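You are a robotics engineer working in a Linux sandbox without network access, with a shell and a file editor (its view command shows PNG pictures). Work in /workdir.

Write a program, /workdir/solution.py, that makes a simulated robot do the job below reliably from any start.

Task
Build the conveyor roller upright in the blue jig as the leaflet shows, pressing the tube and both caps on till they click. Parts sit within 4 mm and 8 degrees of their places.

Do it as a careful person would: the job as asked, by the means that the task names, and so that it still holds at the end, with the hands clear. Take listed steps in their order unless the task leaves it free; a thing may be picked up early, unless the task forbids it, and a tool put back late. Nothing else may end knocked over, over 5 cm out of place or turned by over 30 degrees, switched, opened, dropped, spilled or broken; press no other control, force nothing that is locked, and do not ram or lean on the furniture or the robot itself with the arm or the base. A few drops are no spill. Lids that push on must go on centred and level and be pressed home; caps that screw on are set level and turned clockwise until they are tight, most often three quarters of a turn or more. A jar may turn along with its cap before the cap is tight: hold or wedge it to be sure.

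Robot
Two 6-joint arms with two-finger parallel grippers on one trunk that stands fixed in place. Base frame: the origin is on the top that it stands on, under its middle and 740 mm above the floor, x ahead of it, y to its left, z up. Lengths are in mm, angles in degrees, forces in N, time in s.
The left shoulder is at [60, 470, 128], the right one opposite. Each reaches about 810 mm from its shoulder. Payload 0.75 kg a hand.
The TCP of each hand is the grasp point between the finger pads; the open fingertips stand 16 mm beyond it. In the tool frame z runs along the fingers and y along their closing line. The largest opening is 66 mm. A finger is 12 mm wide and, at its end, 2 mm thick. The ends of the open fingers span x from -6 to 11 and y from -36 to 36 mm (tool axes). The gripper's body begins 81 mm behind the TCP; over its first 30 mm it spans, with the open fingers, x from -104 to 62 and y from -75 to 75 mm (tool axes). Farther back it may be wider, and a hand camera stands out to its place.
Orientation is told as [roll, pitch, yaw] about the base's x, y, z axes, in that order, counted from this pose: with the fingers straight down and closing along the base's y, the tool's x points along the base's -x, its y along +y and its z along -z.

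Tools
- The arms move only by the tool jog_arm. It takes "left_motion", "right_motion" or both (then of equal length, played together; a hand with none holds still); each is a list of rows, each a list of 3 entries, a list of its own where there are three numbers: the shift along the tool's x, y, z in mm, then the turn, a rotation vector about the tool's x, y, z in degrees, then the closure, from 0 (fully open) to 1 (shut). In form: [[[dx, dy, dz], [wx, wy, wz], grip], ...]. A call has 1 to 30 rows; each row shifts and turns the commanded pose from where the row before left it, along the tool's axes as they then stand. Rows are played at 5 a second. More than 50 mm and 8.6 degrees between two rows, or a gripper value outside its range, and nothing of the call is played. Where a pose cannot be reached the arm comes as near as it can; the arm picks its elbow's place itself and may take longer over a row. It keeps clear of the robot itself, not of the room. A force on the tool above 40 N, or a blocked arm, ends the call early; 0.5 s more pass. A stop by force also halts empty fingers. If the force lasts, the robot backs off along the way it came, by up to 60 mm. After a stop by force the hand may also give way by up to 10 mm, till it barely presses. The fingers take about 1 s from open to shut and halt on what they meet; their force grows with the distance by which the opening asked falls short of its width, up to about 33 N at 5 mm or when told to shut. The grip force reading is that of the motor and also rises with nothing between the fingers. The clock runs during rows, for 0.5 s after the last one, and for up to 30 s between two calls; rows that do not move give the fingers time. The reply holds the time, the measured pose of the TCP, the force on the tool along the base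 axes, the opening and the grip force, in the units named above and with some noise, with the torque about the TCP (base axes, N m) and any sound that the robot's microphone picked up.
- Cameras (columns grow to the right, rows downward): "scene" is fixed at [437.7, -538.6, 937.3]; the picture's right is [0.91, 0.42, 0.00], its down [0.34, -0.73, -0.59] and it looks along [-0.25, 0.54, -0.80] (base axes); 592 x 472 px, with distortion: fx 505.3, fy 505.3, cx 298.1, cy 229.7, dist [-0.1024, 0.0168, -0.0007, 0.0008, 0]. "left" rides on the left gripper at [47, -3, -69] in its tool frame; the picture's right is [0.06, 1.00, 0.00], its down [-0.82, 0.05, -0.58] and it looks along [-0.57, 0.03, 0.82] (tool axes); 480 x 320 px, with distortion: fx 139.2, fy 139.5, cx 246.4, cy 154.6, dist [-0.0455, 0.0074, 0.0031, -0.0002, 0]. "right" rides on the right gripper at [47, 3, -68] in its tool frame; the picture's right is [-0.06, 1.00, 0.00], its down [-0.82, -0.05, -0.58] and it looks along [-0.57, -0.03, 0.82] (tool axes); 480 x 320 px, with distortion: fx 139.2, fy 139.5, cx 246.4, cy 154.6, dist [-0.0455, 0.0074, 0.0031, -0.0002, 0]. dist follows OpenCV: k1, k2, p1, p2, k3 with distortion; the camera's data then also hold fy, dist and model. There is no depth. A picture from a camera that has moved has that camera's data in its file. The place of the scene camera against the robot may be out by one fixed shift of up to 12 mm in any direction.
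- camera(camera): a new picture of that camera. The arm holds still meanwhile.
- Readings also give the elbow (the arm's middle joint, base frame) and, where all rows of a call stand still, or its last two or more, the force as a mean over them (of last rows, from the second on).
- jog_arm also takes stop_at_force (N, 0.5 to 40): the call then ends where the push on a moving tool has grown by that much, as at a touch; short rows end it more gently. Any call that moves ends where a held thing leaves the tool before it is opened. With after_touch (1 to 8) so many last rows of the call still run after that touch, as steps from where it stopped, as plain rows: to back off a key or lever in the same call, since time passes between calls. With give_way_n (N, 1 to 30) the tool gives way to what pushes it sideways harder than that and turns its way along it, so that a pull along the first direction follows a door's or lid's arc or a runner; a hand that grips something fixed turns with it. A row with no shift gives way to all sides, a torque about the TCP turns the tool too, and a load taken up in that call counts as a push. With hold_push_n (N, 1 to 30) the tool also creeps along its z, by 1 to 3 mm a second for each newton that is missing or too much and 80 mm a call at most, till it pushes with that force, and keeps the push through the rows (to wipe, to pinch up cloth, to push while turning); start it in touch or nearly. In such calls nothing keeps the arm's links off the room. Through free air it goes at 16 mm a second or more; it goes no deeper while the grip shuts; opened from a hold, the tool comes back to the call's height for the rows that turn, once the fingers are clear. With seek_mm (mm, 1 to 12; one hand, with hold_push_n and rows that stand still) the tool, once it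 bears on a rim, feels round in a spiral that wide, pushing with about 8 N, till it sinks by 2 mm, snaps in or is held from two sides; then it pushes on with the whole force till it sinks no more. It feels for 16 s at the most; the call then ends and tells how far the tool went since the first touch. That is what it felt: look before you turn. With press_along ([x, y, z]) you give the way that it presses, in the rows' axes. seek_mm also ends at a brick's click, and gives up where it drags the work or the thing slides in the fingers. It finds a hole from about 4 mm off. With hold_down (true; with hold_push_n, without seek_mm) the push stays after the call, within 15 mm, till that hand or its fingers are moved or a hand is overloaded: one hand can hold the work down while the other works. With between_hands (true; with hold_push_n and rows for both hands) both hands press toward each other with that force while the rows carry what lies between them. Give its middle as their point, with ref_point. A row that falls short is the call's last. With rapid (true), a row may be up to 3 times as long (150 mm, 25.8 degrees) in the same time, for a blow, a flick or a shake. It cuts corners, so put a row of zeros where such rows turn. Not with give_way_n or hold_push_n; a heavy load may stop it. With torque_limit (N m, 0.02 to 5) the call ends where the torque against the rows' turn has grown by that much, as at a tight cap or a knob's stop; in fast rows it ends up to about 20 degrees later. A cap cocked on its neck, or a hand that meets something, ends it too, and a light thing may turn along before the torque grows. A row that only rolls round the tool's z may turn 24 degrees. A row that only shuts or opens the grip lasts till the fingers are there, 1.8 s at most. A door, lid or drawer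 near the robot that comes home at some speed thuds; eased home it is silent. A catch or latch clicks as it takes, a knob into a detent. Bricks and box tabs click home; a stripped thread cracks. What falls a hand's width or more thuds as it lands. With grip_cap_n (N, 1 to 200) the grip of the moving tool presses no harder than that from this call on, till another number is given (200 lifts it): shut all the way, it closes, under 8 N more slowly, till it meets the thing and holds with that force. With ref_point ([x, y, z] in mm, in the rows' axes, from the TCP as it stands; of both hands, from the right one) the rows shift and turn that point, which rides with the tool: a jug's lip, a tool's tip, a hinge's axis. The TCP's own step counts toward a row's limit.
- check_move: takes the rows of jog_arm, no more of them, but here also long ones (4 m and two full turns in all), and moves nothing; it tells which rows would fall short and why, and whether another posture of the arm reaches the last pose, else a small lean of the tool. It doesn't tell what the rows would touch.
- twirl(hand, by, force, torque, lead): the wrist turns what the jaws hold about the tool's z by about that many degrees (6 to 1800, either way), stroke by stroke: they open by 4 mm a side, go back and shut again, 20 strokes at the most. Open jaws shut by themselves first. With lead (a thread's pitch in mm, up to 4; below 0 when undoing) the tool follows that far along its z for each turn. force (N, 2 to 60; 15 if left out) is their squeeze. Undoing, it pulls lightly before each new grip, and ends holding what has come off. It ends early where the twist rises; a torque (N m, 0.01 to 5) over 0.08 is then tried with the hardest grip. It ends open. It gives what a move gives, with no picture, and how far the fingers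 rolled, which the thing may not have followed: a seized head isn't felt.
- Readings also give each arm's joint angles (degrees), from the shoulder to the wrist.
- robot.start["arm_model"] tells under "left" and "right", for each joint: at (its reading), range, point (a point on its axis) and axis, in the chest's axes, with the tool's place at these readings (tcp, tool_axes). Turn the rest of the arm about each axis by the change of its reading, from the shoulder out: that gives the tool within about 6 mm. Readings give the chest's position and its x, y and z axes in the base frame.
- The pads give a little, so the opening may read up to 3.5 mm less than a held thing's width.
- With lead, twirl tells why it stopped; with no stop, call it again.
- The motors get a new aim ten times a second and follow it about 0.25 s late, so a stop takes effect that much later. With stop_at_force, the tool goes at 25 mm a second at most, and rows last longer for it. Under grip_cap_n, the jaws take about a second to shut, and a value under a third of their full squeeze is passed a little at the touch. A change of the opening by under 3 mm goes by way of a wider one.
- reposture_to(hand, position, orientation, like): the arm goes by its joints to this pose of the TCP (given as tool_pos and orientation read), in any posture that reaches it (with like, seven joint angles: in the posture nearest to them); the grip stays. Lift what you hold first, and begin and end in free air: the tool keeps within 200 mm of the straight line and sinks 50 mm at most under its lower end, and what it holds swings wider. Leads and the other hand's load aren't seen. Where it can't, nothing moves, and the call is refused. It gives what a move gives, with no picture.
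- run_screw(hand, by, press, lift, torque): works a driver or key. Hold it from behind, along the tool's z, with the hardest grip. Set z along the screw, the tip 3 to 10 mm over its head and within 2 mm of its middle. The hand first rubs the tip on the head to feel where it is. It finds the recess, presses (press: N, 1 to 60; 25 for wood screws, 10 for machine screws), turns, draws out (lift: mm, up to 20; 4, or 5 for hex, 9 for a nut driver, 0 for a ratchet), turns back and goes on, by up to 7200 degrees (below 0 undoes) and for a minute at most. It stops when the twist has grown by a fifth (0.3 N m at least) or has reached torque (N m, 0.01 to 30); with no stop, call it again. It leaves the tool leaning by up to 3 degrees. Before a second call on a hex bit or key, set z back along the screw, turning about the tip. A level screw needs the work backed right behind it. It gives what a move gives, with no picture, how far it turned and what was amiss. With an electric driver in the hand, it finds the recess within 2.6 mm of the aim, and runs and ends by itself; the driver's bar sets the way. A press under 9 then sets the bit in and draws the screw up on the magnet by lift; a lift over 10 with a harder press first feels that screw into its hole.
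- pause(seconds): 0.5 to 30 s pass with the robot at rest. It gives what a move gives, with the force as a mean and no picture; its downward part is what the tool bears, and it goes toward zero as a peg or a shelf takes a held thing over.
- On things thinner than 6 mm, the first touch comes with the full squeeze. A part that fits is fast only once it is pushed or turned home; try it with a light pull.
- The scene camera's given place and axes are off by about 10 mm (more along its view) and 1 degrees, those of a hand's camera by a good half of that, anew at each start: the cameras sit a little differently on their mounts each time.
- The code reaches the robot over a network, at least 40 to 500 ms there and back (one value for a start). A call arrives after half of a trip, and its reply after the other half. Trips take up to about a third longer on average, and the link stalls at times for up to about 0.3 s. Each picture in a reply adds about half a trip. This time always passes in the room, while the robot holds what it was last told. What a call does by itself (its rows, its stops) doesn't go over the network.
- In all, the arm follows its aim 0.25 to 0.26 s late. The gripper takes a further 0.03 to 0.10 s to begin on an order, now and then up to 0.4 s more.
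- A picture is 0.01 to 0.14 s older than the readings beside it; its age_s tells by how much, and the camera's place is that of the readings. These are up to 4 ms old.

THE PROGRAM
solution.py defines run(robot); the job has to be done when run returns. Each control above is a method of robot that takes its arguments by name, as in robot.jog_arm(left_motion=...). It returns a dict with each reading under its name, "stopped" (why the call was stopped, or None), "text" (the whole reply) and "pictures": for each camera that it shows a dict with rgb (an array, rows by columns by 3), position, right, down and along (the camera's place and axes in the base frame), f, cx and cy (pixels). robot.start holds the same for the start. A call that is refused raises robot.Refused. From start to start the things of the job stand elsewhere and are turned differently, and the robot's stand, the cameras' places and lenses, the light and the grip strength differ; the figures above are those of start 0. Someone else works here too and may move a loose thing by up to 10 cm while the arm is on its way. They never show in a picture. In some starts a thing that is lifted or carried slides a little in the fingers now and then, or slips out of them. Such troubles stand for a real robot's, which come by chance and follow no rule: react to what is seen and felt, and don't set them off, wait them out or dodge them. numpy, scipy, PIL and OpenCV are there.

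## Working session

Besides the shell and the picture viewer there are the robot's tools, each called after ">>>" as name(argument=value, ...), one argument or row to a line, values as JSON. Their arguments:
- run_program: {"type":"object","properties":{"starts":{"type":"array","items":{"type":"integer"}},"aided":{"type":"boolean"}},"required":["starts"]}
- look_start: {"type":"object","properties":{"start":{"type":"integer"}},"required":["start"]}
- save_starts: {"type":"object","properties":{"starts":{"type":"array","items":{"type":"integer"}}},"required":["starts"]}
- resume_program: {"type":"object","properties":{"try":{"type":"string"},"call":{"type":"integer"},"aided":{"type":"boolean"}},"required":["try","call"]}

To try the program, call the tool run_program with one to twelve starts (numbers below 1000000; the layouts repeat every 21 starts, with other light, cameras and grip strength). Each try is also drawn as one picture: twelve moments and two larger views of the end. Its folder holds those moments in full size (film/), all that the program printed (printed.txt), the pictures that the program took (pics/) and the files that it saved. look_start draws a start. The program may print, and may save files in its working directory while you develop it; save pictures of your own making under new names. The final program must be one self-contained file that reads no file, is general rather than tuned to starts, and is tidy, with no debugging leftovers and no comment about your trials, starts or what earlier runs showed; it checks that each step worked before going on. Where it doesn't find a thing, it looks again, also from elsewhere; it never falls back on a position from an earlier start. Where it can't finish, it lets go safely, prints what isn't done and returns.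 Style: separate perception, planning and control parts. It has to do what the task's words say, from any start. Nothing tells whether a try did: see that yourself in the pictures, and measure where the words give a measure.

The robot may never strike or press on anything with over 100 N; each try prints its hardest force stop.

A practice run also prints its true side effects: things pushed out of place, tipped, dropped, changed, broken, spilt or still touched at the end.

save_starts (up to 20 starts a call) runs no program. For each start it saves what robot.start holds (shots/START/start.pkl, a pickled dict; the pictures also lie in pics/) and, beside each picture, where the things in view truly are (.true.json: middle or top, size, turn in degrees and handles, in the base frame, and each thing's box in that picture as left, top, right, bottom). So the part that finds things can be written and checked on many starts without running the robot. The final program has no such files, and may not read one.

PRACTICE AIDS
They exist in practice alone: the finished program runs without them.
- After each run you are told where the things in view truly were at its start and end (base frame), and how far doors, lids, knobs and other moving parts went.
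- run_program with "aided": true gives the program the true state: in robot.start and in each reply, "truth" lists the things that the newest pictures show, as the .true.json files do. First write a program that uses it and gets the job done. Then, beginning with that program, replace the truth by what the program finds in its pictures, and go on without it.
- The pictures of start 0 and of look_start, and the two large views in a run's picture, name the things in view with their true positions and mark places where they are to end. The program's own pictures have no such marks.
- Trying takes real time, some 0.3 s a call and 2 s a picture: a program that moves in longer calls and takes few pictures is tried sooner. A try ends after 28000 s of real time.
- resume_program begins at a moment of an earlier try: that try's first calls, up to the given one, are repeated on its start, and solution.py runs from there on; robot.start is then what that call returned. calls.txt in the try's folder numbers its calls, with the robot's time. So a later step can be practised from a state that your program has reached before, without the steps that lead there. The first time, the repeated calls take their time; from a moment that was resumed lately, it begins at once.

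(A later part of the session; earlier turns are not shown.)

>>> run_program(
  starts=[53,64,65,66,67,68,69,70,71,72,73,74],
  aided=true,
)

```text
start 53: the program ran to its end; ended at 397 s after 325 calls; force stops 0; side effects: none; picture: runs/036_start53/film.png
truly, at the start (base frame, mm): steel spindle middle [70.0, -310.0, 104.0], turned 90.0 degrees; black drive pulley middle [80.0, -209.0, 23.0], turned -19.0 degrees; roller tube middle [233.0, 184.0, 50.0], turned 57.0 degrees; yellow bearing cap middle [45.0, 299.0, 14.0], turned -48.0 degrees; red spindle cap middle [116.0, 128.0, 10.0], turned 124.0 degrees
truly, at the end (base frame, mm): steel spindle middle [125.0, -10.0, 110.0], turned 76.0 degrees; black drive pulley middle [124.0, -10.0, 65.0], turned -17.0 degrees; roller tube middle [124.0, -10.0, 124.0], turned 47.0 degrees; yellow bearing cap middle [124.0, -10.0, 174.0], turned 44.0 degrees; red spindle cap middle [125.0, -10.0, 201.0], turned 110.0 degrees
Trying again: the tube left the fingers.
The roller is built.

start 64: the program ran to its end; ended at 400 s after 357 calls; force stops 0; side effects: none; picture: runs/036_start64/film.png
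truly, at the start (base frame, mm): steel spindle middle [488.0, 375.0, 104.0], turned -135.0 degrees; black drive pulley middle [244.0, 333.0, 23.0], turned -147.0 degrees; roller tube middle [89.0, 80.0, 50.0], turned -128.0 degrees; yellow bearing cap middle [182.0, -23.0, 14.0], turned 94.0 degrees; red spindle cap middle [404.0, 279.0, 10.0], turned -70.0 degrees; leaflet middle [396.0, -26.0, 133.0], turned -134.0 degrees
truly, at the end (base frame, mm): steel spindle middle [237.0, 202.0, 110.0], turned -174.0 degrees; black drive pulley middle [236.0, 202.0, 65.0], turned -174.0 degrees; roller tube middle [236.0, 202.0, 124.0], turned -90.0 degrees; yellow bearing cap middle [236.0, 202.0, 174.0], turned 133.0 degrees; red spindle cap middle [237.0, 202.0, 201.0], turned -105.0 degrees
The yellow cap isn't at its seat; taking it further down.
The yellow cap isn't at its seat; taking it further down.
A latch is open; pressing the tube again.
The roller is built.

start 65: the program ran to its end; ended at 491 s after 356 calls; force stops 1, the hardest at 40 N; side effects: none; picture: runs/036_start65/film.png
truly, at the start (base frame, mm): steel spindle middle [488.0, 375.0, 104.0], turned -135.0 degrees; black drive pulley middle [185.0, 75.0, 23.0], turned -127.0 degrees; roller tube middle [150.0, -49.0, 50.0], turned 97.0 degrees; yellow bearing cap middle [69.0, 237.0, 14.0], turned -40.0 degrees; red spindle cap middle [137.0, 185.0, 10.0], turned 6.0 degrees; leaflet middle [441.0, 64.0, 133.0], turned -148.0 degrees
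truly, at the end (base frame, mm): steel spindle middle [237.0, 202.0, 110.0], turned -180.0 degrees; black drive pulley middle [237.0, 202.0, 65.0], turned -82.0 degrees; roller tube middle [237.0, 202.0, 124.0], turned 97.0 degrees; yellow bearing cap middle [237.0, 202.0, 174.0], turned -11.0 degrees; red spindle cap middle [237.0, 202.0, 201.0], turned 32.0 degrees
Trying again: the camera doesn't show what was expected.
Trying again: the camera doesn't show what was expected.
Trying again: the camera doesn't show what was expected.
Trying again: the camera doesn't show what was expected.
Trying again: the arm stopped: stopped in row 1 (left hand): the force on the tool passed its limit at 40 N (the readings are from after the stop); the commanded pose is now the measured one.
Trying again: the red cap can't be reached.
The roller is built.

start 66: the program ran to its end; ended at 350 s after 286 calls; force stops 0; side effects: none; picture: runs/036_start66/film.png
truly, at the start (base frame, mm): steel spindle middle [304.0, -276.0, 104.0], turned 135.0 degrees; black drive pulley middle [155.0, -160.0, 23.0], turned -156.0 degrees; roller tube middle [37.0, -134.0, 50.0], turned -92.0 degrees; yellow bearing cap middle [232.0, 77.0, 14.0], turned -42.0 degrees; red spindle cap middle [402.0, -149.0, 10.0], turned -14.0 degrees
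truly, at the end (base frame, mm): steel spindle middle [131.0, -25.0, 110.0], turned 166.0 degrees; black drive pulley middle [131.0, -25.0, 65.0], turned 177.0 degrees; roller tube middle [131.0, -25.0, 124.0], turned -108.0 degrees; yellow bearing cap middle [131.0, -25.0, 174.0], turned -41.0 degrees; red spindle cap middle [131.0, -25.0, 201.0], turned 16.0 degrees
The roller is built.

start 67: the program ran to its end; ended at 320 s after 276 calls; force stops 0; side effects: none; picture: runs/036_start67/film.png
truly, at the start (base frame, mm): steel spindle middle [488.0, 375.0, 104.0], turned -135.0 degrees; black drive pulley middle [404.0, 356.0, 23.0], turned -106.0 degrees; roller tube middle [317.0, 281.0, 50.0], turned -1.0 degrees; yellow bearing cap middle [150.0, -88.0, 14.0], turned 149.0 degrees; red spindle cap middle [164.0, 116.0, 10.0], turned 71.0 degrees
truly, at the end (base frame, mm): steel spindle middle [237.0, 201.0, 110.0], turned 179.0 degrees; black drive pulley middle [237.0, 201.0, 65.0], turned -143.0 degrees; roller tube middle [237.0, 201.0, 124.0], turned -32.0 degrees; yellow bearing cap middle [237.0, 201.0, 174.0], turned 164.0 degrees; red spindle cap middle [237.0, 201.0, 201.0], turned 88.0 degrees
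The roller is built.

start 68: the program ran to its end; ended at 449 s after 295 calls; force stops 0; side effects: none; picture: runs/036_start68/film.png
truly, at the start (base frame, mm): steel spindle middle [488.0, 375.0, 104.0], turned -135.0 degrees; black drive pulley middle [561.0, 285.0, 23.0], turned 26.0 degrees; roller tube middle [142.0, 50.0, 50.0], turned 138.0 degrees; yellow bearing cap middle [34.0, -152.0, 14.0], turned 59.0 degrees; red spindle cap middle [210.0, 329.0, 10.0], turned -132.0 degrees
truly, at the end (base frame, mm): steel spindle middle [237.0, 202.0, 110.0], turned 178.0 degrees; black drive pulley middle [236.0, 201.0, 65.0], turned -2.0 degrees; roller tube middle [236.0, 201.0, 124.0], turned 153.0 degrees; yellow bearing cap middle [236.0, 201.0, 174.0], turned 105.0 degrees; red spindle cap middle [237.0, 202.0, 201.0], turned 152.0 degrees
The roller is built.

start 69: the program ran to its end; ended at 394 s after 306 calls; force stops 0; side effects: none; picture: runs/036_start69/film.png
truly, at the start (base frame, mm): steel spindle middle [488.0, 375.0, 104.0], turned -135.0 degrees; black drive pulley middle [250.0, 319.0, 23.0], turned -23.0 degrees; roller tube middle [106.0, 121.0, 50.0], turned -108.0 degrees; yellow bearing cap middle [50.0, -103.0, 14.0], turned -10.0 degrees; red spindle cap middle [367.0, 216.0, 10.0], turned 69.0 degrees; leaflet middle [485.0, 46.0, 133.0], turned -137.0 degrees
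truly, at the end (base frame, mm): steel spindle middle [237.0, 201.0, 110.0], turned 175.0 degrees; black drive pulley middle [237.0, 201.0, 65.0], turned -36.0 degrees; roller tube middle [237.0, 201.0, 124.0], turned -73.0 degrees; yellow bearing cap middle [237.0, 201.0, 174.0], turned -51.0 degrees; red spindle cap middle [237.0, 201.0, 201.0], turned 54.0 degrees
Trying again: the tube left the fingers.
The roller is built.

start 70: the program ran to its end; ended at 346 s after 279 calls; force stops 0; side effects: none; picture: runs/036_start70/film.png
truly, at the start (base frame, mm): steel spindle middle [488.0, 445.0, 104.0], turned -135.0 degrees; black drive pulley middle [431.0, 349.0, 23.0], turned 53.0 degrees; roller tube middle [51.0, 106.0, 50.0], turned -136.0 degrees; yellow bearing cap middle [67.0, -59.0, 14.0], turned -142.0 degrees; red spindle cap middle [354.0, 220.0, 10.0], turned -132.0 degrees; leaflet middle [406.0, 37.0, 133.0], turned -133.0 degrees
truly, at the end (base frame, mm): steel spindle middle [237.0, 272.0, 110.0], turned -178.0 degrees; black drive pulley middle [237.0, 272.0, 65.0], turned 24.0 degrees; roller tube middle [237.0, 272.0, 124.0], turned -107.0 degrees; yellow bearing cap middle [237.0, 272.0, 174.0], turned -112.0 degrees; red spindle cap middle [237.0, 272.0, 201.0], turned 168.0 degrees
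The roller is built.

start 71: the program ran to its end; ended at 413 s after 324 calls; force stops 0; side effects: none; picture: runs/036_start71/film.png
truly, at the start (base frame, mm): steel spindle middle [70.0, -310.0, 104.0], turned 90.0 degrees; black drive pulley middle [159.0, -162.0, 23.0], turned -141.0 degrees; roller tube middle [247.0, 108.0, 50.0], turned 150.0 degrees; yellow bearing cap middle [43.0, 154.0, 14.0], turned 66.0 degrees; red spindle cap middle [120.0, -248.0, 10.0], turned -102.0 degrees
truly, at the end (base frame, mm): steel spindle middle [125.0, -10.0, 110.0], turned 92.0 degrees; black drive pulley middle [126.0, -10.0, 65.0], turned -139.0 degrees; roller tube middle [126.0, -10.0, 124.0], turned 136.0 degrees; yellow bearing cap middle [126.0, -10.0, 174.0], turned 100.0 degrees; red spindle cap middle [126.0, -10.0, 201.0], turned -86.0 degrees
The roller is built.

start 72: the program ran to its end; ended at 396 s after 279 calls; force stops 0; side effects: none; picture: runs/036_start72/film.png
truly, at the start (base frame, mm): steel spindle middle [488.0, 375.0, 104.0], turned -135.0 degrees; black drive pulley middle [374.0, 260.0, 23.0], turned 62.0 degrees; roller tube middle [163.0, 81.0, 50.0], turned 4.0 degrees; yellow bearing cap middle [24.0, 151.0, 14.0], turned -26.0 degrees; red spindle cap middle [526.0, 150.0, 10.0], turned -95.0 degrees; leaflet middle [320.0, -63.0, 133.0], turned -130.0 degrees
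truly, at the end (base frame, mm): steel spindle middle [237.0, 202.0, 110.0], turned 179.0 degrees; black drive pulley middle [237.0, 202.0, 65.0], turned 35.0 degrees; roller tube middle [237.0, 202.0, 124.0], turned 19.0 degrees; yellow bearing cap middle [237.0, 202.0, 174.0], turned 6.0 degrees; red spindle cap middle [237.0, 202.0, 201.0], turned 160.0 degrees
The roller is built.

start 73: the program ran to its end; ended at 461 s after 291 calls; force stops 0; side effects: none; picture: runs/036_start73/film.png
truly, at the start (base frame, mm): steel spindle middle [20.0, -260.0, 104.0], turned 90.0 degrees; black drive pulley middle [198.0, -160.0, 23.0], turned 55.0 degrees; roller tube middle [198.0, 203.0, 50.0], turned -84.0 degrees; yellow bearing cap middle [218.0, 284.0, 14.0], turned -94.0 degrees; red spindle cap middle [100.0, -139.0, 10.0], turned 59.0 degrees
truly, at the end (base frame, mm): steel spindle middle [75.0, 40.0, 110.0], turned 76.0 degrees; black drive pulley middle [75.0, 40.0, 65.0], turned 113.0 degrees; roller tube middle [75.0, 40.0, 124.0], turned -115.0 degrees; yellow bearing cap middle [75.0, 40.0, 174.0], turned -155.0 degrees; red spindle cap middle [75.0, 40.0, 201.0], turned 60.0 degrees
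The roller is built.

start 74: the program ran to its end; ended at 3296 s after 1594 calls; force stops 0; side effects: roller bearing on the floor; picture: runs/036_start74/film.png
truly, at the start (base frame, mm): steel spindle middle [70.0, -310.0, 104.0], turned 90.0 degrees; roller tube middle [233.0, 184.0, 50.0], turned 57.0 degrees; yellow bearing cap middle [45.0, 299.0, 14.0], turned -48.0 degrees; red spindle cap middle [116.0, 128.0, 10.0], turned 124.0 degrees
truly, at the end (base frame, mm): steel spindle middle [124.0, -10.0, 110.0], turned 77.0 degrees; black drive pulley middle [124.0, -10.0, 65.0], turned -30.0 degrees; roller tube middle [124.0, -10.0, 124.0], turned 46.0 degrees; yellow bearing cap middle [429.0, -1634.0, -726.0], turned -109.0 degrees; red spindle cap middle [116.0, 128.0, 10.0], turned 124.0 degrees
Trying again: the yellow cap left the fingers.
Trying again: the yellow cap isn't where it was.
Trying again: the yellow cap isn't where it was.
Trying again: the camera doesn't show what was expected.
Trying again: the camera doesn't show what was expected.
Trying again: the camera doesn't show what was expected.
Trying again: the yellow cap isn't on the stack.
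Trying again: the yellow cap isn't on the stack.
Trying again: the camera doesn't show what was expected.
Trying again: the camera doesn't show what was expected.
Trying again: the yellow cap isn't on the stack.
Trying again: the yellow cap isn't where it seemed to be.
Trying again: the yellow cap isn't on the stack.
Trying again: the camera doesn't show what was expected.
Trying again: the yellow cap isn't where it was.
Trying again: the yellow cap isn't where it seemed to be.
Trying again: the camera doesn't show what was expected.
Trying again: the camera doesn't show what was expected.
Trying again: the camera doesn't show what was expected.
Trying again: the camera doesn't show what was expected.
Trying again: the camera doesn't show what was expected.
Trying again: the camera doesn't show what was expected.
Trying again: the camera doesn't show what was expected.
Trying again: the camera doesn't show what was expected.
Trying again: the camera doesn't show what was expected.
Trying again: the camera doesn't show what was expected.
Trying again: the yellow cap isn't on the stack.
Trying again: the camera doesn't show what was expected.
Giving up, as the yellow cap couldn't be mounted. Not mounted: yellow cap, red cap.
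```

```bash
cd /workdir/dev; cat src/50_arm.py src/60_hand.py
```

```text
# ---------------------------------------------------------------------------------------------
# Control: moving an arm with soft, sticky joints
# ---------------------------------------------------------------------------------------------

class Mishap(Exception):
    """A step didn't work out."""


class Link:
    """Calls the robot, and counts the latches that are heard to snap shut and to pop open."""

    def __init__(self, robot):
        self.robot, self.start = robot, robot.start
        self.snaps = self.pops = 0

    def call(self, tool, **arguments):
        try:
            reply = getattr(self.robot, tool)(**arguments)
        except self.robot.Refused as refusal:
            raise Mishap(f"the robot refused: {refusal}") from None
        heard = str(reply.get("heard"))
        self.snaps += heard.count("snap") + heard.count("click")
        self.pops += heard.count("pop")
        return reply

    def picture(self, camera):
        return self.call("camera", camera=camera)["pictures"][camera]


class Friction:
    """Belief about each joint's dead band: its middle (reading minus command) and its half width.

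    Outside the band a joint follows its command; inside, it only creeps toward the middle.
    """

    USUAL = vec(0.2, 1.0, 0.6, 0.2, 0.35, 0.3)
    CREEP = vec(0.16, 0.06, 0.14, 0.22, 0.2, 0.2)      # share of the way per second
    WANDER = vec(1.0, 3.0, 2.0, 1.0, 1.5, 1.0)         # how much a change of posture shifts the middle
    STILL = vec(0.02, 0.05, 0.05, 0.05, 0.05, 0.1)     # errors that are let be

    def __init__(self):
        self.middles = np.arange(-4, 4.01, 0.04)[None, None, :]
        scales = np.exp(np.linspace(-0.8, 0.8, 11))
        self.widths = self.USUAL[:, None, None] * scales[None, :, None]
        self.width_prior = np.exp(-0.5 * (np.log(scales) / 0.3) ** 2)[None, :, None]
        self.reset(0.3)

    def reset(self, spread):
        self.belief = np.tile(self.width_prior * np.exp(-0.5 * (self.middles / spread) ** 2), (6, 1, 1))
        self.belief /= self.belief.sum((1, 2), keepdims=True)

    def response(self, pull, seconds):
        held = np.clip(pull, -self.widths, self.widths)
        return pull - held * np.exp(-self.CREEP * seconds)[:, None, None]

    def learn(self, before, old_command, waited, command, after, travelled):
        """Takes in that the joints went from `before` to `after`, the tool having come `travelled` mm."""
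        fresh = 1 - np.exp(-travelled / 400 - 0.01)
        for j in range(6):
            blurred = cv2.GaussianBlur(self.belief[j], (0, 1), (0.03 + 0.0008 * travelled * self.WANDER[j]) / 0.04, sigmaY=0.01)
            self.belief[j] = (1 - fresh) * blurred + fresh * blurred.sum(0) * self.width_prior[0] / self.width_prior.sum()
        q = before[:, None, None]
        if travelled < 15:
            q = q + self.response(old_command[:, None, None] + self.middles - q, waited)
        q = q + self.response(command[:, None, None] + self.middles - q, 1.0)
        self.belief = self.belief / (1 + ((q - after[:, None, None]) / (0.16 if travelled < 15 else 0.3)) ** 2) ** 3 + 1e-12
        self.belief /= self.belief.sum((1, 2), keepdims=True)

    @property
    def middle(self):
        return (self.belief * self.middles).sum((1, 2))

    def command(self, goal, now, boldness):
        """Joint command that should bring the joints from `now` to `goal`."""
        width, way = (self.belief * self.widths).sum((1, 2)), goal - now
        lead = np.minimum(np.maximum(abs(way) - self.STILL, 0) * (1 / self.CREEP - 1), width * (1 - self.CREEP))
        return goal + np.sign(way) * lead * boldness - self.middle


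class Arm:
    """Moves one arm to poses as its joints read them."""

    BEARING = 12.0      # N of upward force; friction alone reads less

    def __init__(self, link, side):
        self.link, self.side = link, side
        self.reply = link.start
        self.kin = Kinematics(self.reply["arm_model"][side], vec(0, 0, self.reply["chest position"][2]))
        self.friction = Friction()
        self.sent = self.pose                # the pose last commanded
        self.closure = 0.0

    @property
    def pose(self):
        angles = self.reply[self.side + "_orientation"]
        return Pose(self.reply[self.side + "_tool_pos"],
                    Rotation.from_euler("xyz", angles, degrees=True).as_matrix() @ FINGERS_DOWN)

    @property
    def opening(self):
        return float(self.reply[self.side + "_gripper_width"])

    @property
    def push(self):
        """How hard the tool seems to press down."""
        return float(self.reply[self.side + "_contact_force"][2])

    def call(self, tool, **arguments):
        self.reply = self.link.call(tool, **arguments)
        return self.reply

    def play(self, poses, rest=0, **options):
        """Commands the poses, one a row. Returns why the arm stopped early, or None."""
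        rows, last = [], self.sent
        for pose in poses:
            step = last.inverse() @ pose
            count = 1 + int(max(norm(step.p) / 48, norm(rotvec(step.R)) / 8.4))
            step = Pose().toward(step, 1 / count)
            rows += [[step.p.tolist(), rotvec(step.R).tolist(), self.closure]] * count
            for _ in range(count):
                last = last @ step
        rows += [[[0, 0, 0], [0, 0, 0], self.closure]] * rest
        for first in range(0, len(rows), 30):
            reply = self.call("jog_arm", **{self.side + "_motion": rows[first:first + 30]}, **options)
            if reply["stopped"] or "out of reach" in reply["text"]:
                self.anchor()
                return reply["stopped"] or "it can't go that far"
        self.sent = last
        return None

    def anchor(self):
        """Sets the command to where the arm is, for the robot may have shifted it by itself."""
        self.sent = self.pose
        try:
            self.call("reposture_to", hand=self.side, position=self.reply[self.side + "_tool_pos"],
                      orientation=self.reply[self.side + "_orientation"], like=self.reply[self.side + "_joint angles"])
        except Mishap:
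            self.friction.reset(1.0)

    def move(self, goals, speed=25.0, learn=True, boldness=1.0):
        """Goes through the poses in straight lines, at `speed` mm a row."""
        last, poses, travelled = self.pose, [], 0.0
        began, old_command = self.reply["time"], self.kin.joints(self.sent)
        before = q = self.kin.joints(last)
        for goal in goals:
            length = max(norm(goal.p - last.p), norm(rotvec(last.R.T @ goal.R)) * speed / 6.0, 1e-6)
            count = int(np.ceil(length / speed))
            for i in range(count):
                before, q = q, self.kin.joints(last.toward(goal, (i + 1) / count))
                poses.append(self.kin.forward(self.friction.command(q, before, boldness)))
            last, travelled = goal, travelled + length
        stopped = self.play(poses)
        if learn and not stopped and self.push < self.BEARING:
            waited = max(self.reply["time"] - began - 0.2 * len(poses) - 0.9, 0)
            self.friction.learn(before, old_command, waited, self.kin.joints(self.sent), self.kin.joints(self.pose), travelled)
        return stopped

    def grip(self, opening):
        self.closure = float(np.clip(1 - opening / MAX_OPENING, 0, 1))
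        return self.play([], rest=2)


# ---------------------------------------------------------------------------------------------
# Control: what one hand can do
# ---------------------------------------------------------------------------------------------

class Hand:
    """An arm with its camera. Its poses are true ones: the readings with the skew taken out."""

    HELD_UP = 4.5       # mm behind its command, at which a sinking hand bears on something
    LIGHT = 3.0         # N of grip, in which the spindle swings but doesn't slide
    PRESSING = 25.0     # N, at which the fingers begin to slide on a part

    def __init__(self, link, side):
        self.link, self.arm = link, Arm(link, side)
        self.eye = Eye(link.start["pictures"][side], self.arm.pose)
        self.load = None
        self.snaps = 0               # that had been heard when the load was gripped

    @property
    def pose(self):
        return self.arm.pose @ self.eye.skew

    @property
    def foot(self):
        return self.pose.apply(self.load.pose.p)

    @property
    def bulk(self):
        return self.load.points if self.load else None

    @property
    def clicked(self):
        return self.link.snaps > self.snaps

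    def look(self):
        return self.eye.view(self.link.picture(self.arm.side), self.arm.opening)

    def watch(self, target, key=None):
        """Measures the load and the target anew; with a `key` shape, that has to show well."""
        view = self.look()
        # Right over a hole, the hole's edge would be taken for the spindle's foot.
        if self.load and (key or self.load.part.shape is not SPINDLE) and not self.load.update(view):
            self.check(self.arm.play([], rest=2))
            if key:
                raise Mishap(f"the {self.load.part.name} doesn't show in the fingers")
        if not target.update(view, self.load, key) and key:
            raise Mishap("the camera doesn't show what was expected")
        return view

    def check(self, stopped):
        if self.load and (stopped or self.arm.opening < self.load.part.width - 5):
            self.arm.play([], rest=5)
            if self.arm.opening < 4:
                name, self.load = self.load.part.name, None
                raise Mishap(f"the {name} left the fingers")
        if stopped:
            raise Mishap(f"the arm stopped: {stopped}")

    def go(self, *poses, **options):
        self.check(self.arm.move([pose @ self.eye.skew.inverse() for pose in poses], **options))

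    def follow(self, legs):
        for leg in legs:
            stride = max(1, int(22 / (np.linalg.norm(np.diff(leg, axis=0) * vec(1, 1, 1, 4, 4, 4), axis=1).max() + 1e-6)))
            self.go(*(pose_of(stance) for stance in leg[:0:-stride][::-1]))

    def settle(self, goal, aside, upward=4.0):
        """Brings the load's foot, or else the pads, that near to where they are with the hand at the goal."""
        point = self.load.pose.p if self.load else PADS
        for boldness in 0.85 ** np.arange(6):
            miss = self.pose.apply(point) - goal.apply(point)
            near = norm(miss[:2]) < aside and abs(miss[2]) < upward and norm(rotvec(self.pose.R.T @ goal.R)) < 1.5
            if near or self.arm.push > self.arm.BEARING:
                return
            self.go(goal, speed=12.0, boldness=boldness)

    def relax(self):
        """Takes the strain off the joints, so that they neither creep nor press."""
        self.go(self.pose, learn=False)

    def rise(self, by, step=20.0):
        self.go(self.pose.shifted(by * UP), speed=step, learn=False)

    def lower(self, goal, step, learn=True, whence=UP):
        """Sinks straight to the goal, a step at a time. Returns False where something holds the hand up."""
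        height = self.pose.p[2] - goal.p[2]
        for left in np.linspace(height, 0, max(int(np.ceil(height / step)), 1) + 1)[1:]:
            before = self.pose.p[2]
            self.go(goal.shifted(left * whence / whence[2]), learn=learn)
            behind, sunk = self.pose.p[2] - goal.p[2] - left, before - self.pose.p[2]
            if behind > self.HELD_UP / (2 if self.arm.push > self.arm.BEARING else 1) and sunk < 0.6 * step:
                return False
        return True

    def open(self, opening):
        self.load = None
        self.check(self.arm.grip(opening))

    def grasp(self, part, target, yaw, lean, roll=0):
        """Closes in on the part, one of the target's bodies, from above, looking again on the way, and grips it."""
        def grip():
            pose = target.pose_of(part.shape)
            return pose_of(gripping(part, pose, yaw_for(pose, yaw), lean, roll))

        thin = part.shape is SPINDLE and target.last_pose.lies      # it shows poorly, and the bench has to be felt
        clear = clear_rise(part, target.pose_of(part.shape)) * way_out(yaw, roll)
        key = None if thin else target.last_shape
        self.go(grip().shifted(clear), speed=12.0)
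        self.watch(target, key)
        self.settle(grip().shifted(clear), 2.5)
        if not self.lower(grip(), 10.0, whence=clear) and not thin:
            raise Mishap(f"the fingers can't get down to the {part.name}")
        self.watch(target, key)
        for _ in range(3):
            self.settle(grip(), 1.2, 1.2)
            self.relax()
            if self.pose.p[2] > grip().p[2] - 1.5:
                break
        if thin:
            self.lower(self.pose.shifted(-12 * UP), 2.5, learn=False)
            self.relax()
        pose, self.snaps = self.pose.inverse() @ target.pose_of(part.shape), self.link.snaps
        self.check(self.arm.grip(0))
        widest = part.width if target.pose_of(part.shape).stands else 2 * part.shape.radius
        if not part.width - 5.3 < self.arm.opening < widest + 3.7:
            raise Mishap(f"the fingers missed the {part.name}")
        self.load = Load(part, pose.shifted(vec(0, -pose.apply(pose.local(PADS)[2] * UP)[1], 0)))

    def drag(self, start, end):
        """Comes down at one pose, shuts, slides slowly to the other, opens and goes up. Returns the direction."""
        self.lower(start, 10.0)
        self.open(0)
        self.go(end.shifted((self.pose.p[2] - start.p[2] + 2) * UP), speed=6.0, learn=False)
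        self.open(MAX_OPENING)
        self.rise(60)
        return unit(end.p - start.p)

    def lift(self):
        """Lifts the load off the bench. The spindle is eased out of its holder, and goes high as it may have slid."""
        start, spindle = self.pose, self.load.part.shape is SPINDLE
        if spindle and (start @ self.load.pose).lies:
            self.swing_up()
        else:
            for height in (5, 10, 15, 20, 25, 30, 45, 95) if spindle else (8, 45):
                self.go(start.shifted(height * UP), speed=10.0)
        self.load.update(self.look())

    def swing_up(self):
        """Lifts a lying spindle by one end, in a grip so light that it swings upright."""
        try:
            self.check(self.arm.play([], rest=5, grip_cap_n=self.LIGHT))
            self.go(self.pose.shifted((HANGING + 45) * UP), speed=10.0)
            self.check(self.arm.play([], rest=5))
        finally:
            self.arm.play([], rest=5, grip_cap_n=200)
        hanging = self.load.pose.turned(rotvec(swing(self.load.pose.axis, self.pose.R[2])), PADS)
        self.load.pose = hanging.shifted(Load.SLIDE * hanging.axis)      # slides are looked for downward only

    def holding(self, foot, yaw):
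        """The pose in which the hand holds its load upright with its foot at that point."""
        R = hand_axes(yaw, self.load.slant)
        R = swing(R @ self.load.pose.axis, UP) @ R
        return Pose(foot - R @ self.load.pose.p, R)

    def peep(self, stack, yaw):
        """Looks past the load at the first gate, from close by."""
        part = self.load.part
        foot = stack.gate_of(part.gates[0]) + 20 * UP + peep_shift(part, yaw, self.load.slant)
        self.go(self.holding(foot, yaw), speed=12.0)
        self.watch(stack, part.gates[0])

    def depth_in(self, stack, gate):
        """How far past the gate the load is taken before it is pushed home."""
        return min(14.0, stack.gate_of(gate)[2] - stack.base.p[2] - self.load.part.seat - 5)

    def is_through(self, stack, gate):
        way = stack.gate_of(gate) - self.foot
        return self.clicked or (way[2] > self.depth_in(stack, gate) - 3 and norm(way[:2]) < 12)

    def enter(self, stack, gate, yaw):
        """Sets the load over the gate by eye, and takes it down till it is in or is held up."""
        def over(height):
            return self.holding(stack.gate_of(gate) + height * UP, yaw)

        if gate is self.load.part.gates[0]:
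            self.go(over(18), speed=10.0)
        elif not self.lower(over(13), 10.0):
            return
        self.watch(stack)
        if self.lower(over(6), 4.5):
            self.settle(over(5), 1.1)
            self.lower(over(-self.depth_in(stack, gate)), 3.5, learn=False)

    def feel_in(self):
        """Lets the load, which bears on a rim, feel for the way in."""
        self.relax()
        if not self.arm.play([], rest=3, hold_push_n=10, seek_mm=5, press_along=(-self.arm.sent.R[2]).tolist()):
            self.arm.anchor()
        self.check(None)

    def thread(self, stack, yaw):
        """Takes the load down through the gates that are still ahead of it."""
        part = self.load.part
        for gate in part.gates:
            for attempt in range(3):
                if self.is_through(stack, gate):
                    break
                if attempt:
                    self.rise(stack.gate_of(gate)[2] + 20 - self.foot[2], 10.0)
                    if gate is part.gates[0]:
                        self.peep(stack, yaw)
                self.enter(stack, gate, yaw)
                if part.shape is not SPINDLE and not self.is_through(stack, gate):      # the spindle would only swivel
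                    self.feel_in()
            if not self.is_through(stack, gate):
                raise Mishap(f"the {part.name} doesn't go on")

    def push_home(self, stack):
        """Takes the load down the stack to its seat, and presses it till it clicks if it is to.

        A harder or sideways push can pry an earlier latch open, so the push grows slowly and is kept in line.
        """
        part, start = self.load.part, self.pose
        depth = self.foot[2] - stack.base.p[2] - lowest_foot(part, self.load.slant)
        if depth > 10:
            self.lower(start.shifted((7 - depth) * UP), 10.0, learn=False)
        for _ in range(0 if part.shape is PULLEY else 30):
            way = start.p - self.pose.p
            if self.clicked or way[2] > depth + 7 or self.arm.push > (self.PRESSING if part.clicks else self.arm.BEARING):
                return
            self.check(self.arm.play([self.arm.sent.shifted(vec(*0.6 * way[:2].clip(-2, 2), -1.5))]))

    def let_go(self, height):
        """Opens, and goes straight up till the hand is at that height."""
        opening = wide_for(self.load.part)
        self.relax()
        self.open(opening)
        self.rise(max(height - self.pose.p[2], 10), 15.0)
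        self.arm.anchor()

    def set_down(self):
        """Lowers the load till the bench bears it, and lets go. Returns its pose."""
        part = self.load.part
        self.lower(self.pose.shifted((12 - part.shape.bottom(self.pose @ self.load.pose)) * UP), 10.0)
        self.lower(self.pose.shifted(-24 * UP), 3.5, learn=False)
        pose = self.pose @ self.load.pose
        self.let_go(self.pose.p[2] + hover_rise(part, pose))
        return part.shape.grounded(pose)
```

```bash
cd /workdir/dev; cat src/70_job.py
```

```text
# ---------------------------------------------------------------------------------------------
# The job
# ---------------------------------------------------------------------------------------------

SIDES = {"left": -1, "right": 1}      # the way that each arm swings toward the middle
LOOKOUTS = ((290, 0), (290, 40), (290, 80), (200, 75))      # distance from the shoulder, bearing toward the middle
MORE_LOOKOUTS = ((400, 60), (400, 30), (400, 0), (240, -30))
LOOKOUT_HEIGHT = 330.0


class Attempts:
    """What has been tried in vain on one part."""

    def __init__(self):
        self.stances = []            # in which it couldn't be gripped, put on or seen
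        self.mirages = []            # places where it seemed to be, and wasn't
        self.misses = 0              # grips that failed where it is now
        self.deliveries = 0          # in its present grip
        self.searches = 0            # that found nothing on the bench
        self.touched = False         # whether the fingers have been down at it
        self.disturbed = False       # whether it may have fallen over since it was last seen closely


class Job:
    STEPS = 60      # allowed for each part; three do when all goes well

    def __init__(self, robot):
        self.link, self.cell = Link(robot), Cell()
        self.hands = {side: Hand(self.link, side) for side in SIDES}
        self.side = "left"           # the hand at work; the other one is parked
        self.pictures = []           # of the survey, as Colours
        self.stack = None            # the stack as a Target, while the hand is at it
        self.jigs = {}               # side: where that arm last measured the jig
        self.move = None
        self.tried = Attempts()
        self.unheard = 0             # latches that were given up on

    @property
    def hand(self):
        return self.hands[self.side]

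    @property
    def open_latches(self):
        return sum(part.clicks for part in self.cell.mounted) - self.link.snaps + self.link.pops - self.unheard

    # Getting about

    def lookout(self, side, radius=290, bearing=0):
        return self.hands[side].arm.kin.stance(vec(radius, SIDES[side] * bearing, LOOKOUT_HEIGHT, 0, 0, 0))

    def planner(self, side, slack=1.0):
        other = next(s for s in SIDES if s != side)
        kin = self.hands[other].arm.kin
        elbow, wrist, tool = kin.links(kin.joints(pose_of(self.lookout(other))))
        other_arm = rods((kin.shoulder, elbow, 35), (elbow, wrist, 35), (wrist, tool.p - 90 * tool.axis, 100))
        return Planner(side, self.hands[side].arm.kin, self.hands[side].eye.skew, other_arm, self.cell, slack)

    def planners(self, slack=1.0):
        return [self.planner(side, slack) for side in SIDES]

    def travel(self, goal):
        hand, self.stack = self.hand, None
        bodies = self.cell.surroundings() + self.cell.stack()
        legs = self.planner(self.side).route(stance_of(hand.pose), goal, hand.arm.opening, bodies, hand.bulk)
        if legs is None:
            raise Mishap("there is no clear way")
        hand.follow(legs)

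    def park(self):
        if norm(self.hand.pose.p - self.lookout(self.side)[:3]) > 25:
            self.travel(self.lookout(self.side))

    def switch_to(self, side):
        if side != self.side:
            self.park()
            self.side = side

    def back_off(self):
        """After a mishap: lets go of what is on the stack already, and goes straight up."""
        hand = self.hand
        if hand.load and self.stack and hand.is_through(self.stack, hand.load.part.gates[0]):
            return hand.let_go(OVER_STACK)
        hand.relax()
        if not hand.load:
            hand.open(MAX_OPENING)
        lowest = hand.pose.apply(hand.bulk)[:, 2].min() if hand.load else hand.pose.p[2] - 16
        room = self.planner(self.side).headroom(stance_of(hand.pose), hand.arm.opening, hand.bulk)
        hand.rise(np.clip(OVER_STACK - 16 - lowest, 0, room))

    # Finding things

    def scene_view(self):
        return View(self.link.picture("scene"))

    def tour(self, side, lookouts):
        """Takes a picture from each of the lookouts, which are above everything on the bench, and parks the hand."""
        hand, views = self.hands[side], []
        for lookout in lookouts + (None,):
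            ends = hand.arm.kin.polar(np.array([stance_of(hand.pose), self.lookout(side, *lookout or ())]))
            hand.follow([hand.arm.kin.stance(np.linspace(*ends, 30))])
            if lookout:
                views.append(hand.look())
        return views

    def survey(self, thorough=False):
        """Calibrates the cameras and maps the bench, from more lookouts if something is missing."""
        views = []
        for hand in self.hands.values():
            hand.open(MAX_OPENING)
        for lookouts in (LOOKOUTS, MORE_LOOKOUTS):
            for side in SIDES:
                views += self.tour(side, lookouts)
            calibrated = [hand.eye.calibrate([v for v in views if v.eye is hand.eye]) for hand in self.hands.values()]
            self.pictures = [colours_of(view) for view in views + [self.scene_view()]]
            cell = map_cell(self.pictures)
            if all(calibrated) and cell and len(cell.loose) == len(PARTS) and not thorough:
                break
        if not cell:
            raise Mishap("the blue jig wasn't found")
        self.cell = cell

    def on_bench(self, places):
        around = places[:, None] + circle(45, 0, 8)[0]
        return np.max([p.at(p.pixels(around), BENCH) for p in self.pictures], 0).mean(1) > 0.8

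    def views_all_round(self):
        yield [self.hand.look()]
        self.park()
        yield [self.scene_view()] + self.tour(self.side, LOOKOUTS)
        for lookouts in (LOOKOUTS, MORE_LOOKOUTS):
            for side in SIDES:
                if (side, lookouts) != (self.side, LOOKOUTS):
                    yield self.tour(side, lookouts)

    def search(self, part):
        """Looks for a part whose place isn't known: on the bench from ever more places, then in the holder and on the stack."""
        cell, tried, sightings = self.cell, self.tried, []
        hiders = cell.surroundings() + cell.stack() + MAST + [(part.shape, cell.jig.shifted(part.seat * UP))]
        for views in self.views_all_round():
            for view in views:
                sightings += spot_lost(colours_of(view, hiders), part.shape, cell.surroundings() + cell.stack(), tried.mirages)
            best = agreed(sightings)
            if best and best.score > PLAIN ** 3:
                break
        if best and best.score > SURE ** 3:
            cell.loose[part], tried.disturbed = best.pose, True
            return
        tried.searches, tried.disturbed = tried.searches + 1, False
        if tried.searches % 3 == 0:
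            tried.mirages.clear()
        if part.shape is SPINDLE and cell.holder and tried.searches % 2:
            cell.loose[part] = cell.holder.shifted(HOLDER_FLOOR * UP)
        else:
            self.look_over_stack(part)

    def take_turn(self, plan, slack=1.0):
        """Hands over to the arm for which `plan` gives the cheaper stances, and returns them; none if neither can."""
        options = {planner.side: plan(planner) for planner in self.planners(slack)}
        side = min(options, key=lambda side: options[side][1])
        stances, cost = options[side]
        self.tried.stances.append(stances[0])
        if not np.isfinite(cost):
            return []
        self.switch_to(side)
        return list(stances)

    def examine(self, part):
        """Takes two close looks at a part that may have fallen over, to see how it rests."""
        cell, tried, pictures = self.cell, self.tried, []
        place = part.shape.middle(cell.loose[part]) * vec(1, 1, 0)
        for stance in self.take_turn(lambda planner: planner.viewpoints(part, place, tried.stances)):
            self.hand.open(MAX_OPENING)
            self.travel(stance)
            pictures.append(colours_of(self.hand.look(), cell.stack()))
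        pose = pictures and recognise(pictures, part.shape, place)
        if not pose:
            self.lose(part)
        tried.stances.pop()
        cell.loose[part], tried.disturbed = part.shape.grounded(pose), False

    def lose(self, part):
        self.tried.mirages.append(part.shape.middle(self.cell.loose.pop(part)))
        raise Mishap(f"the {part.name} isn't where it seemed to be")

    def notice_moves(self, picture, parts, sought):
        """Follows those of the standing parts that someone has moved. Returns whether there were any."""
        cell, moved = self.cell, False
        for part in parts:
            pose = cell.loose[part]
            if part.shape is not SPINDLE and pose.stands and not spot_near(picture, part.shape, standing(), pose.p, 25):
                sighting = spot_near(picture, part.shape, standing(), pose.p, 140, cell.surroundings(part) + cell.stack())
                if sighting and (part is sought or sighting.score > 0.65):
                    cell.loose[part], moved = sighting.pose, True
        return moved

    def find_again(self, part, expected):
        """From above where the part is expected: the target to grasp, or None if things have been moved."""
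        cell, middle = self.cell, part.shape.middle(expected)
        picture = colours_of(self.hand.look(), cell.stack())
        if part.shape is SPINDLE and expected.stands:
            sighting = spot_near(picture, HOLDER, standing(range(0, 180, 10)), middle, 30)
            holder = sighting.pose if sighting else cell.holder
            bodies = [(HOLDER, holder), (SPINDLE, holder.shifted(HOLDER_FLOOR * UP))]
        else:
            sighting = spot_near(picture, part.shape, [part.shape.resting(expected.R)], middle, 30)
            bodies = [(part.shape, sighting.pose if sighting else expected)]
        target = Target(self.hand.eye, bodies, 4 if sighting else 8)
        found = target.update(picture.view, key=part.shape)
        if found:
            cell.loose[part] = target.last_pose.shifted(-target.bodies[0][0].bottom(target.base) * UP)
        if self.notice_moves(picture, [other for other in cell.loose if other is not part or not found], part):
            return None
        if not found:
            del cell.loose[part]
            raise Mishap(f"the {part.name} isn't where it was")
        return target

    # Handling a part

    def drag_out(self, part):
        """Slides a part that can't be gripped where it lies into the open. Returns whether there was a way."""
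        cell, tried = self.cell, self.tried
        stances = self.take_turn(lambda planner: planner.drags(part, self.on_bench, tried.stances), 0.2)
        if stances:
            self.hand.open(MAX_OPENING)
            self.travel(raised(stances[0], 60))
            tried.misses, tried.disturbed = 0, True
            cell.loose[part] = cell.loose[part].shifted(DRAG * self.hand.drag(*map(pose_of, stances)))
        return bool(stances)

    def fetch(self, part):
        tried = self.tried
        moves = (next_move(self.planners(slack), part, self.on_bench, tried.stances) for slack in (1.0, 0.2))
        self.move = move = next(filter(None, moves), None)
        if (not move or tried.misses > 1) and self.cell.loose[part].lies and part.shape is not SPINDLE and self.drag_out(part):
            return
        if not move:
            del self.cell.loose[part]
            raise Mishap(f"the {part.name} can't be reached")
        self.switch_to(move.side)
        hand = self.hand
        hand.open(wide_for(part))
        tried.stances.append(move.stance)
        self.travel(raised(move.stance, hover_rise(part, move.pose)))
        target = self.find_again(part, move.pose)
        if target:
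            tried.touched, tried.misses = True, tried.misses + 1
            hand.grasp(part, target, *move.stance[3:])
        tried.stances.pop()
        if hand.load:
            tried.misses, tried.deliveries, tried.mirages = 0, 0, []
            hand.lift()

    def put_down(self, part):
        """Sets the load on the bench, so that it can best be taken on from there."""
        hand, options = self.hand, []
        planner, slants, along = self.planner(self.side, slack=0.5), vec(hand.load.slant), hand.load.pose.local(PADS)[2]
        for rest in rests_for(self.planners(), part, hand.pose.p, self.on_bench):
            (stance,), (cost,) = planner.holds(part, rest.pose, slants, along, self.tried.stances)
            options.append((cost + rest.onward, stance))
        cost, stance = min(options, key=lambda option: option[0], default=(np.inf, None))
        if not np.isfinite(cost):
            raise Mishap(f"there is no place to put the {part.name} down")
        self.tried.stances.append(stance)
        self.travel(raised(stance, 40))
        hand.load.update(hand.look())
        self.cell.loose[part], self.tried.disturbed = hand.set_down(), True
        self.tried.stances.pop()

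    def visit_stack(self, stance):
        """Goes to a stance over the jig and begins to measure the stack afresh."""
        self.travel(stance)
        known = self.jigs.get(self.side)
        self.stack = Target(self.hand.eye, self.cell.stack(known), 4 if known else 7)

    def deliver(self, part):
        hand, tried = self.hand, self.tried
        self.cell.loose.pop(part, None)
        if not self.move.direct:
            return self.put_down(part)
        (yaw,), (cost,) = self.planner(self.side, slack=0).mounts(part, [hand.load.slant], tried.stances)
        tried.deliveries += 1
        if part.shape is not SPINDLE and (tried.deliveries > 3 or not np.isfinite(cost)):
            return self.put_down(part)
        if not np.isfinite(cost):
            raise Mishap(f"the {part.name} can't be put on as it is held")
        foot = self.jigs.get(self.side, self.cell.jig).p + (part.entry + APPROACH + 4) * UP
        tried.stances.append(stance_of(hand.holding(foot, yaw)))
        self.visit_stack(stance_of(hand.holding(foot + peep_shift(part, yaw, hand.load.slant), yaw)))
        hand.watch(self.stack, part.gates[0])
        hand.peep(self.stack, yaw)
        self.jigs[self.side] = self.stack.base
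        self.put_on(yaw)

    def put_on(self, yaw):
        self.hand.thread(self.stack, yaw)
        self.hand.push_home(self.stack)
        self.hand.let_go(OVER_STACK)

    def look_over_stack(self, part):
        """Takes an empty hand over the stack, in a stance in which it could press the part."""
        leans = SLANTS[MOUNTABLE]
        options = [(cost, planner.side, yaw, lean) for planner in self.planners()
                   for lean, yaw, cost in zip(leans, *planner.mounts(part, leans, self.tried.stances))]
        _, side, yaw, lean = min(options)
        self.switch_to(side)
        stance = gripping(part, self.jigs.get(side, self.cell.jig), yaw, lean)
        stance[2] = OVER_STACK + 8
        self.tried.stances.append(stance)
        self.hand.open(wide_for(part))
        self.visit_stack(stance)

    def inspect(self, part):
        """From over the stack: sees whether the part is at its seat, and takes it on if it is stuck higher up."""
        hand, stack, self.stack = self.hand, self.stack, None
        stack.add((part.shape, stack.base.shifted((part.seat + 2) * UP)), lean=1.0, rise=6)
        view = hand.watch(stack, part.shape)
        if not shows_colour(view, part.shape, stack.last_pose):
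            raise Mishap(f"the {part.name} isn't on the stack")
        if part.shape is PULLEY or stack.last_pose.p[2] - stack.base.p[2] - part.seat < 8:
            self.cell.mounted.append(part)
            return
        print(f"The {part.name} isn't at its seat; taking it further down.")
        yaw, lean = stance_of(hand.pose)[3:5]
        try:
            hand.grasp(part, stack, yaw, lean)
        finally:
            stack.remove_last()
            self.stack = stack
        self.put_on(yaw)

    def press_again(self, part):
        print(f"A latch is open; pressing the {part.name} again.")
        self.look_over_stack(part)
        hand, stack = self.hand, self.stack
        hand.watch(stack, stack.last_shape)
        hand.grasp(part, stack, *stance_of(hand.pose)[3:5])
        hand.push_home(stack)
        hand.let_go(OVER_STACK)

    # The order of things

    def advance(self, part):
        """Takes the next step toward getting the part to its seat."""
        if self.hand.load:
            self.deliver(part)
        elif part.clicks and self.open_latches < 0:      # one more has snapped shut than the mounted parts have
            self.cell.mounted.append(part)
        elif part in self.cell.loose and self.tried.disturbed:
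            self.examine(part)
        elif part in self.cell.loose:
            self.fetch(part)
        elif self.stack:
            self.inspect(part)
        elif part.shape is SPINDLE and not self.tried.touched:      # it is in its holder, wherever that is
            self.park()
            self.survey(thorough=True)
        else:
            self.search(part)

    def attempt(self, step, part):
        try:
            step(part)
        except Mishap as mishap:
            print(f"Trying again: {mishap}.")
            self.safely(self.back_off)

    def mount(self, part):
        """Gets the part to its seat, and then presses till every latch so far has been heard to hold."""
        self.tried, snaps = Attempts(), self.link.snaps
        for _ in range(self.STEPS):
            if part not in self.cell.mounted:
                self.attempt(self.advance, part)
        if part not in self.cell.mounted:
            raise Mishap(f"the {part.name} couldn't be mounted")
        self.tried, pressed = Attempts(), []
        while self.open_latches > 0 and len(pressed) < 6:
            silent = part.clicks and self.link.snaps == snaps and len(pressed) < 3
            pressed.append(part if silent else min((p for p in self.cell.mounted if p.clicks), key=pressed.count))
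            self.attempt(self.press_again, pressed[-1])
        self.unheard += self.open_latches

    @staticmethod
    def safely(step, *arguments):
        try:
            step(*arguments)
        except Mishap as mishap:
            print(f"Going on, though {mishap}.")

    def clear_hands(self):
        if self.hand.load:
            self.safely(self.put_down, self.hand.load.part)
        self.safely(self.park)
        if self.hand.load:
            self.safely(self.hand.set_down)
            self.safely(self.park)

    def build(self):
        try:
            self.survey()
            for part in PARTS:
                self.mount(part)
        except Mishap as mishap:
            left = [part.name for part in PARTS if part not in self.cell.mounted]
            print(f"Giving up, as {mishap}. Not mounted: {', '.join(left)}.")
        else:
            print("The roller is built" + (", but not every latch was heard to hold." if self.unheard > 0 else "."))
        if self.cell.jig:
            self.clear_hands()


def run(robot):
    Job(robot).build()
```

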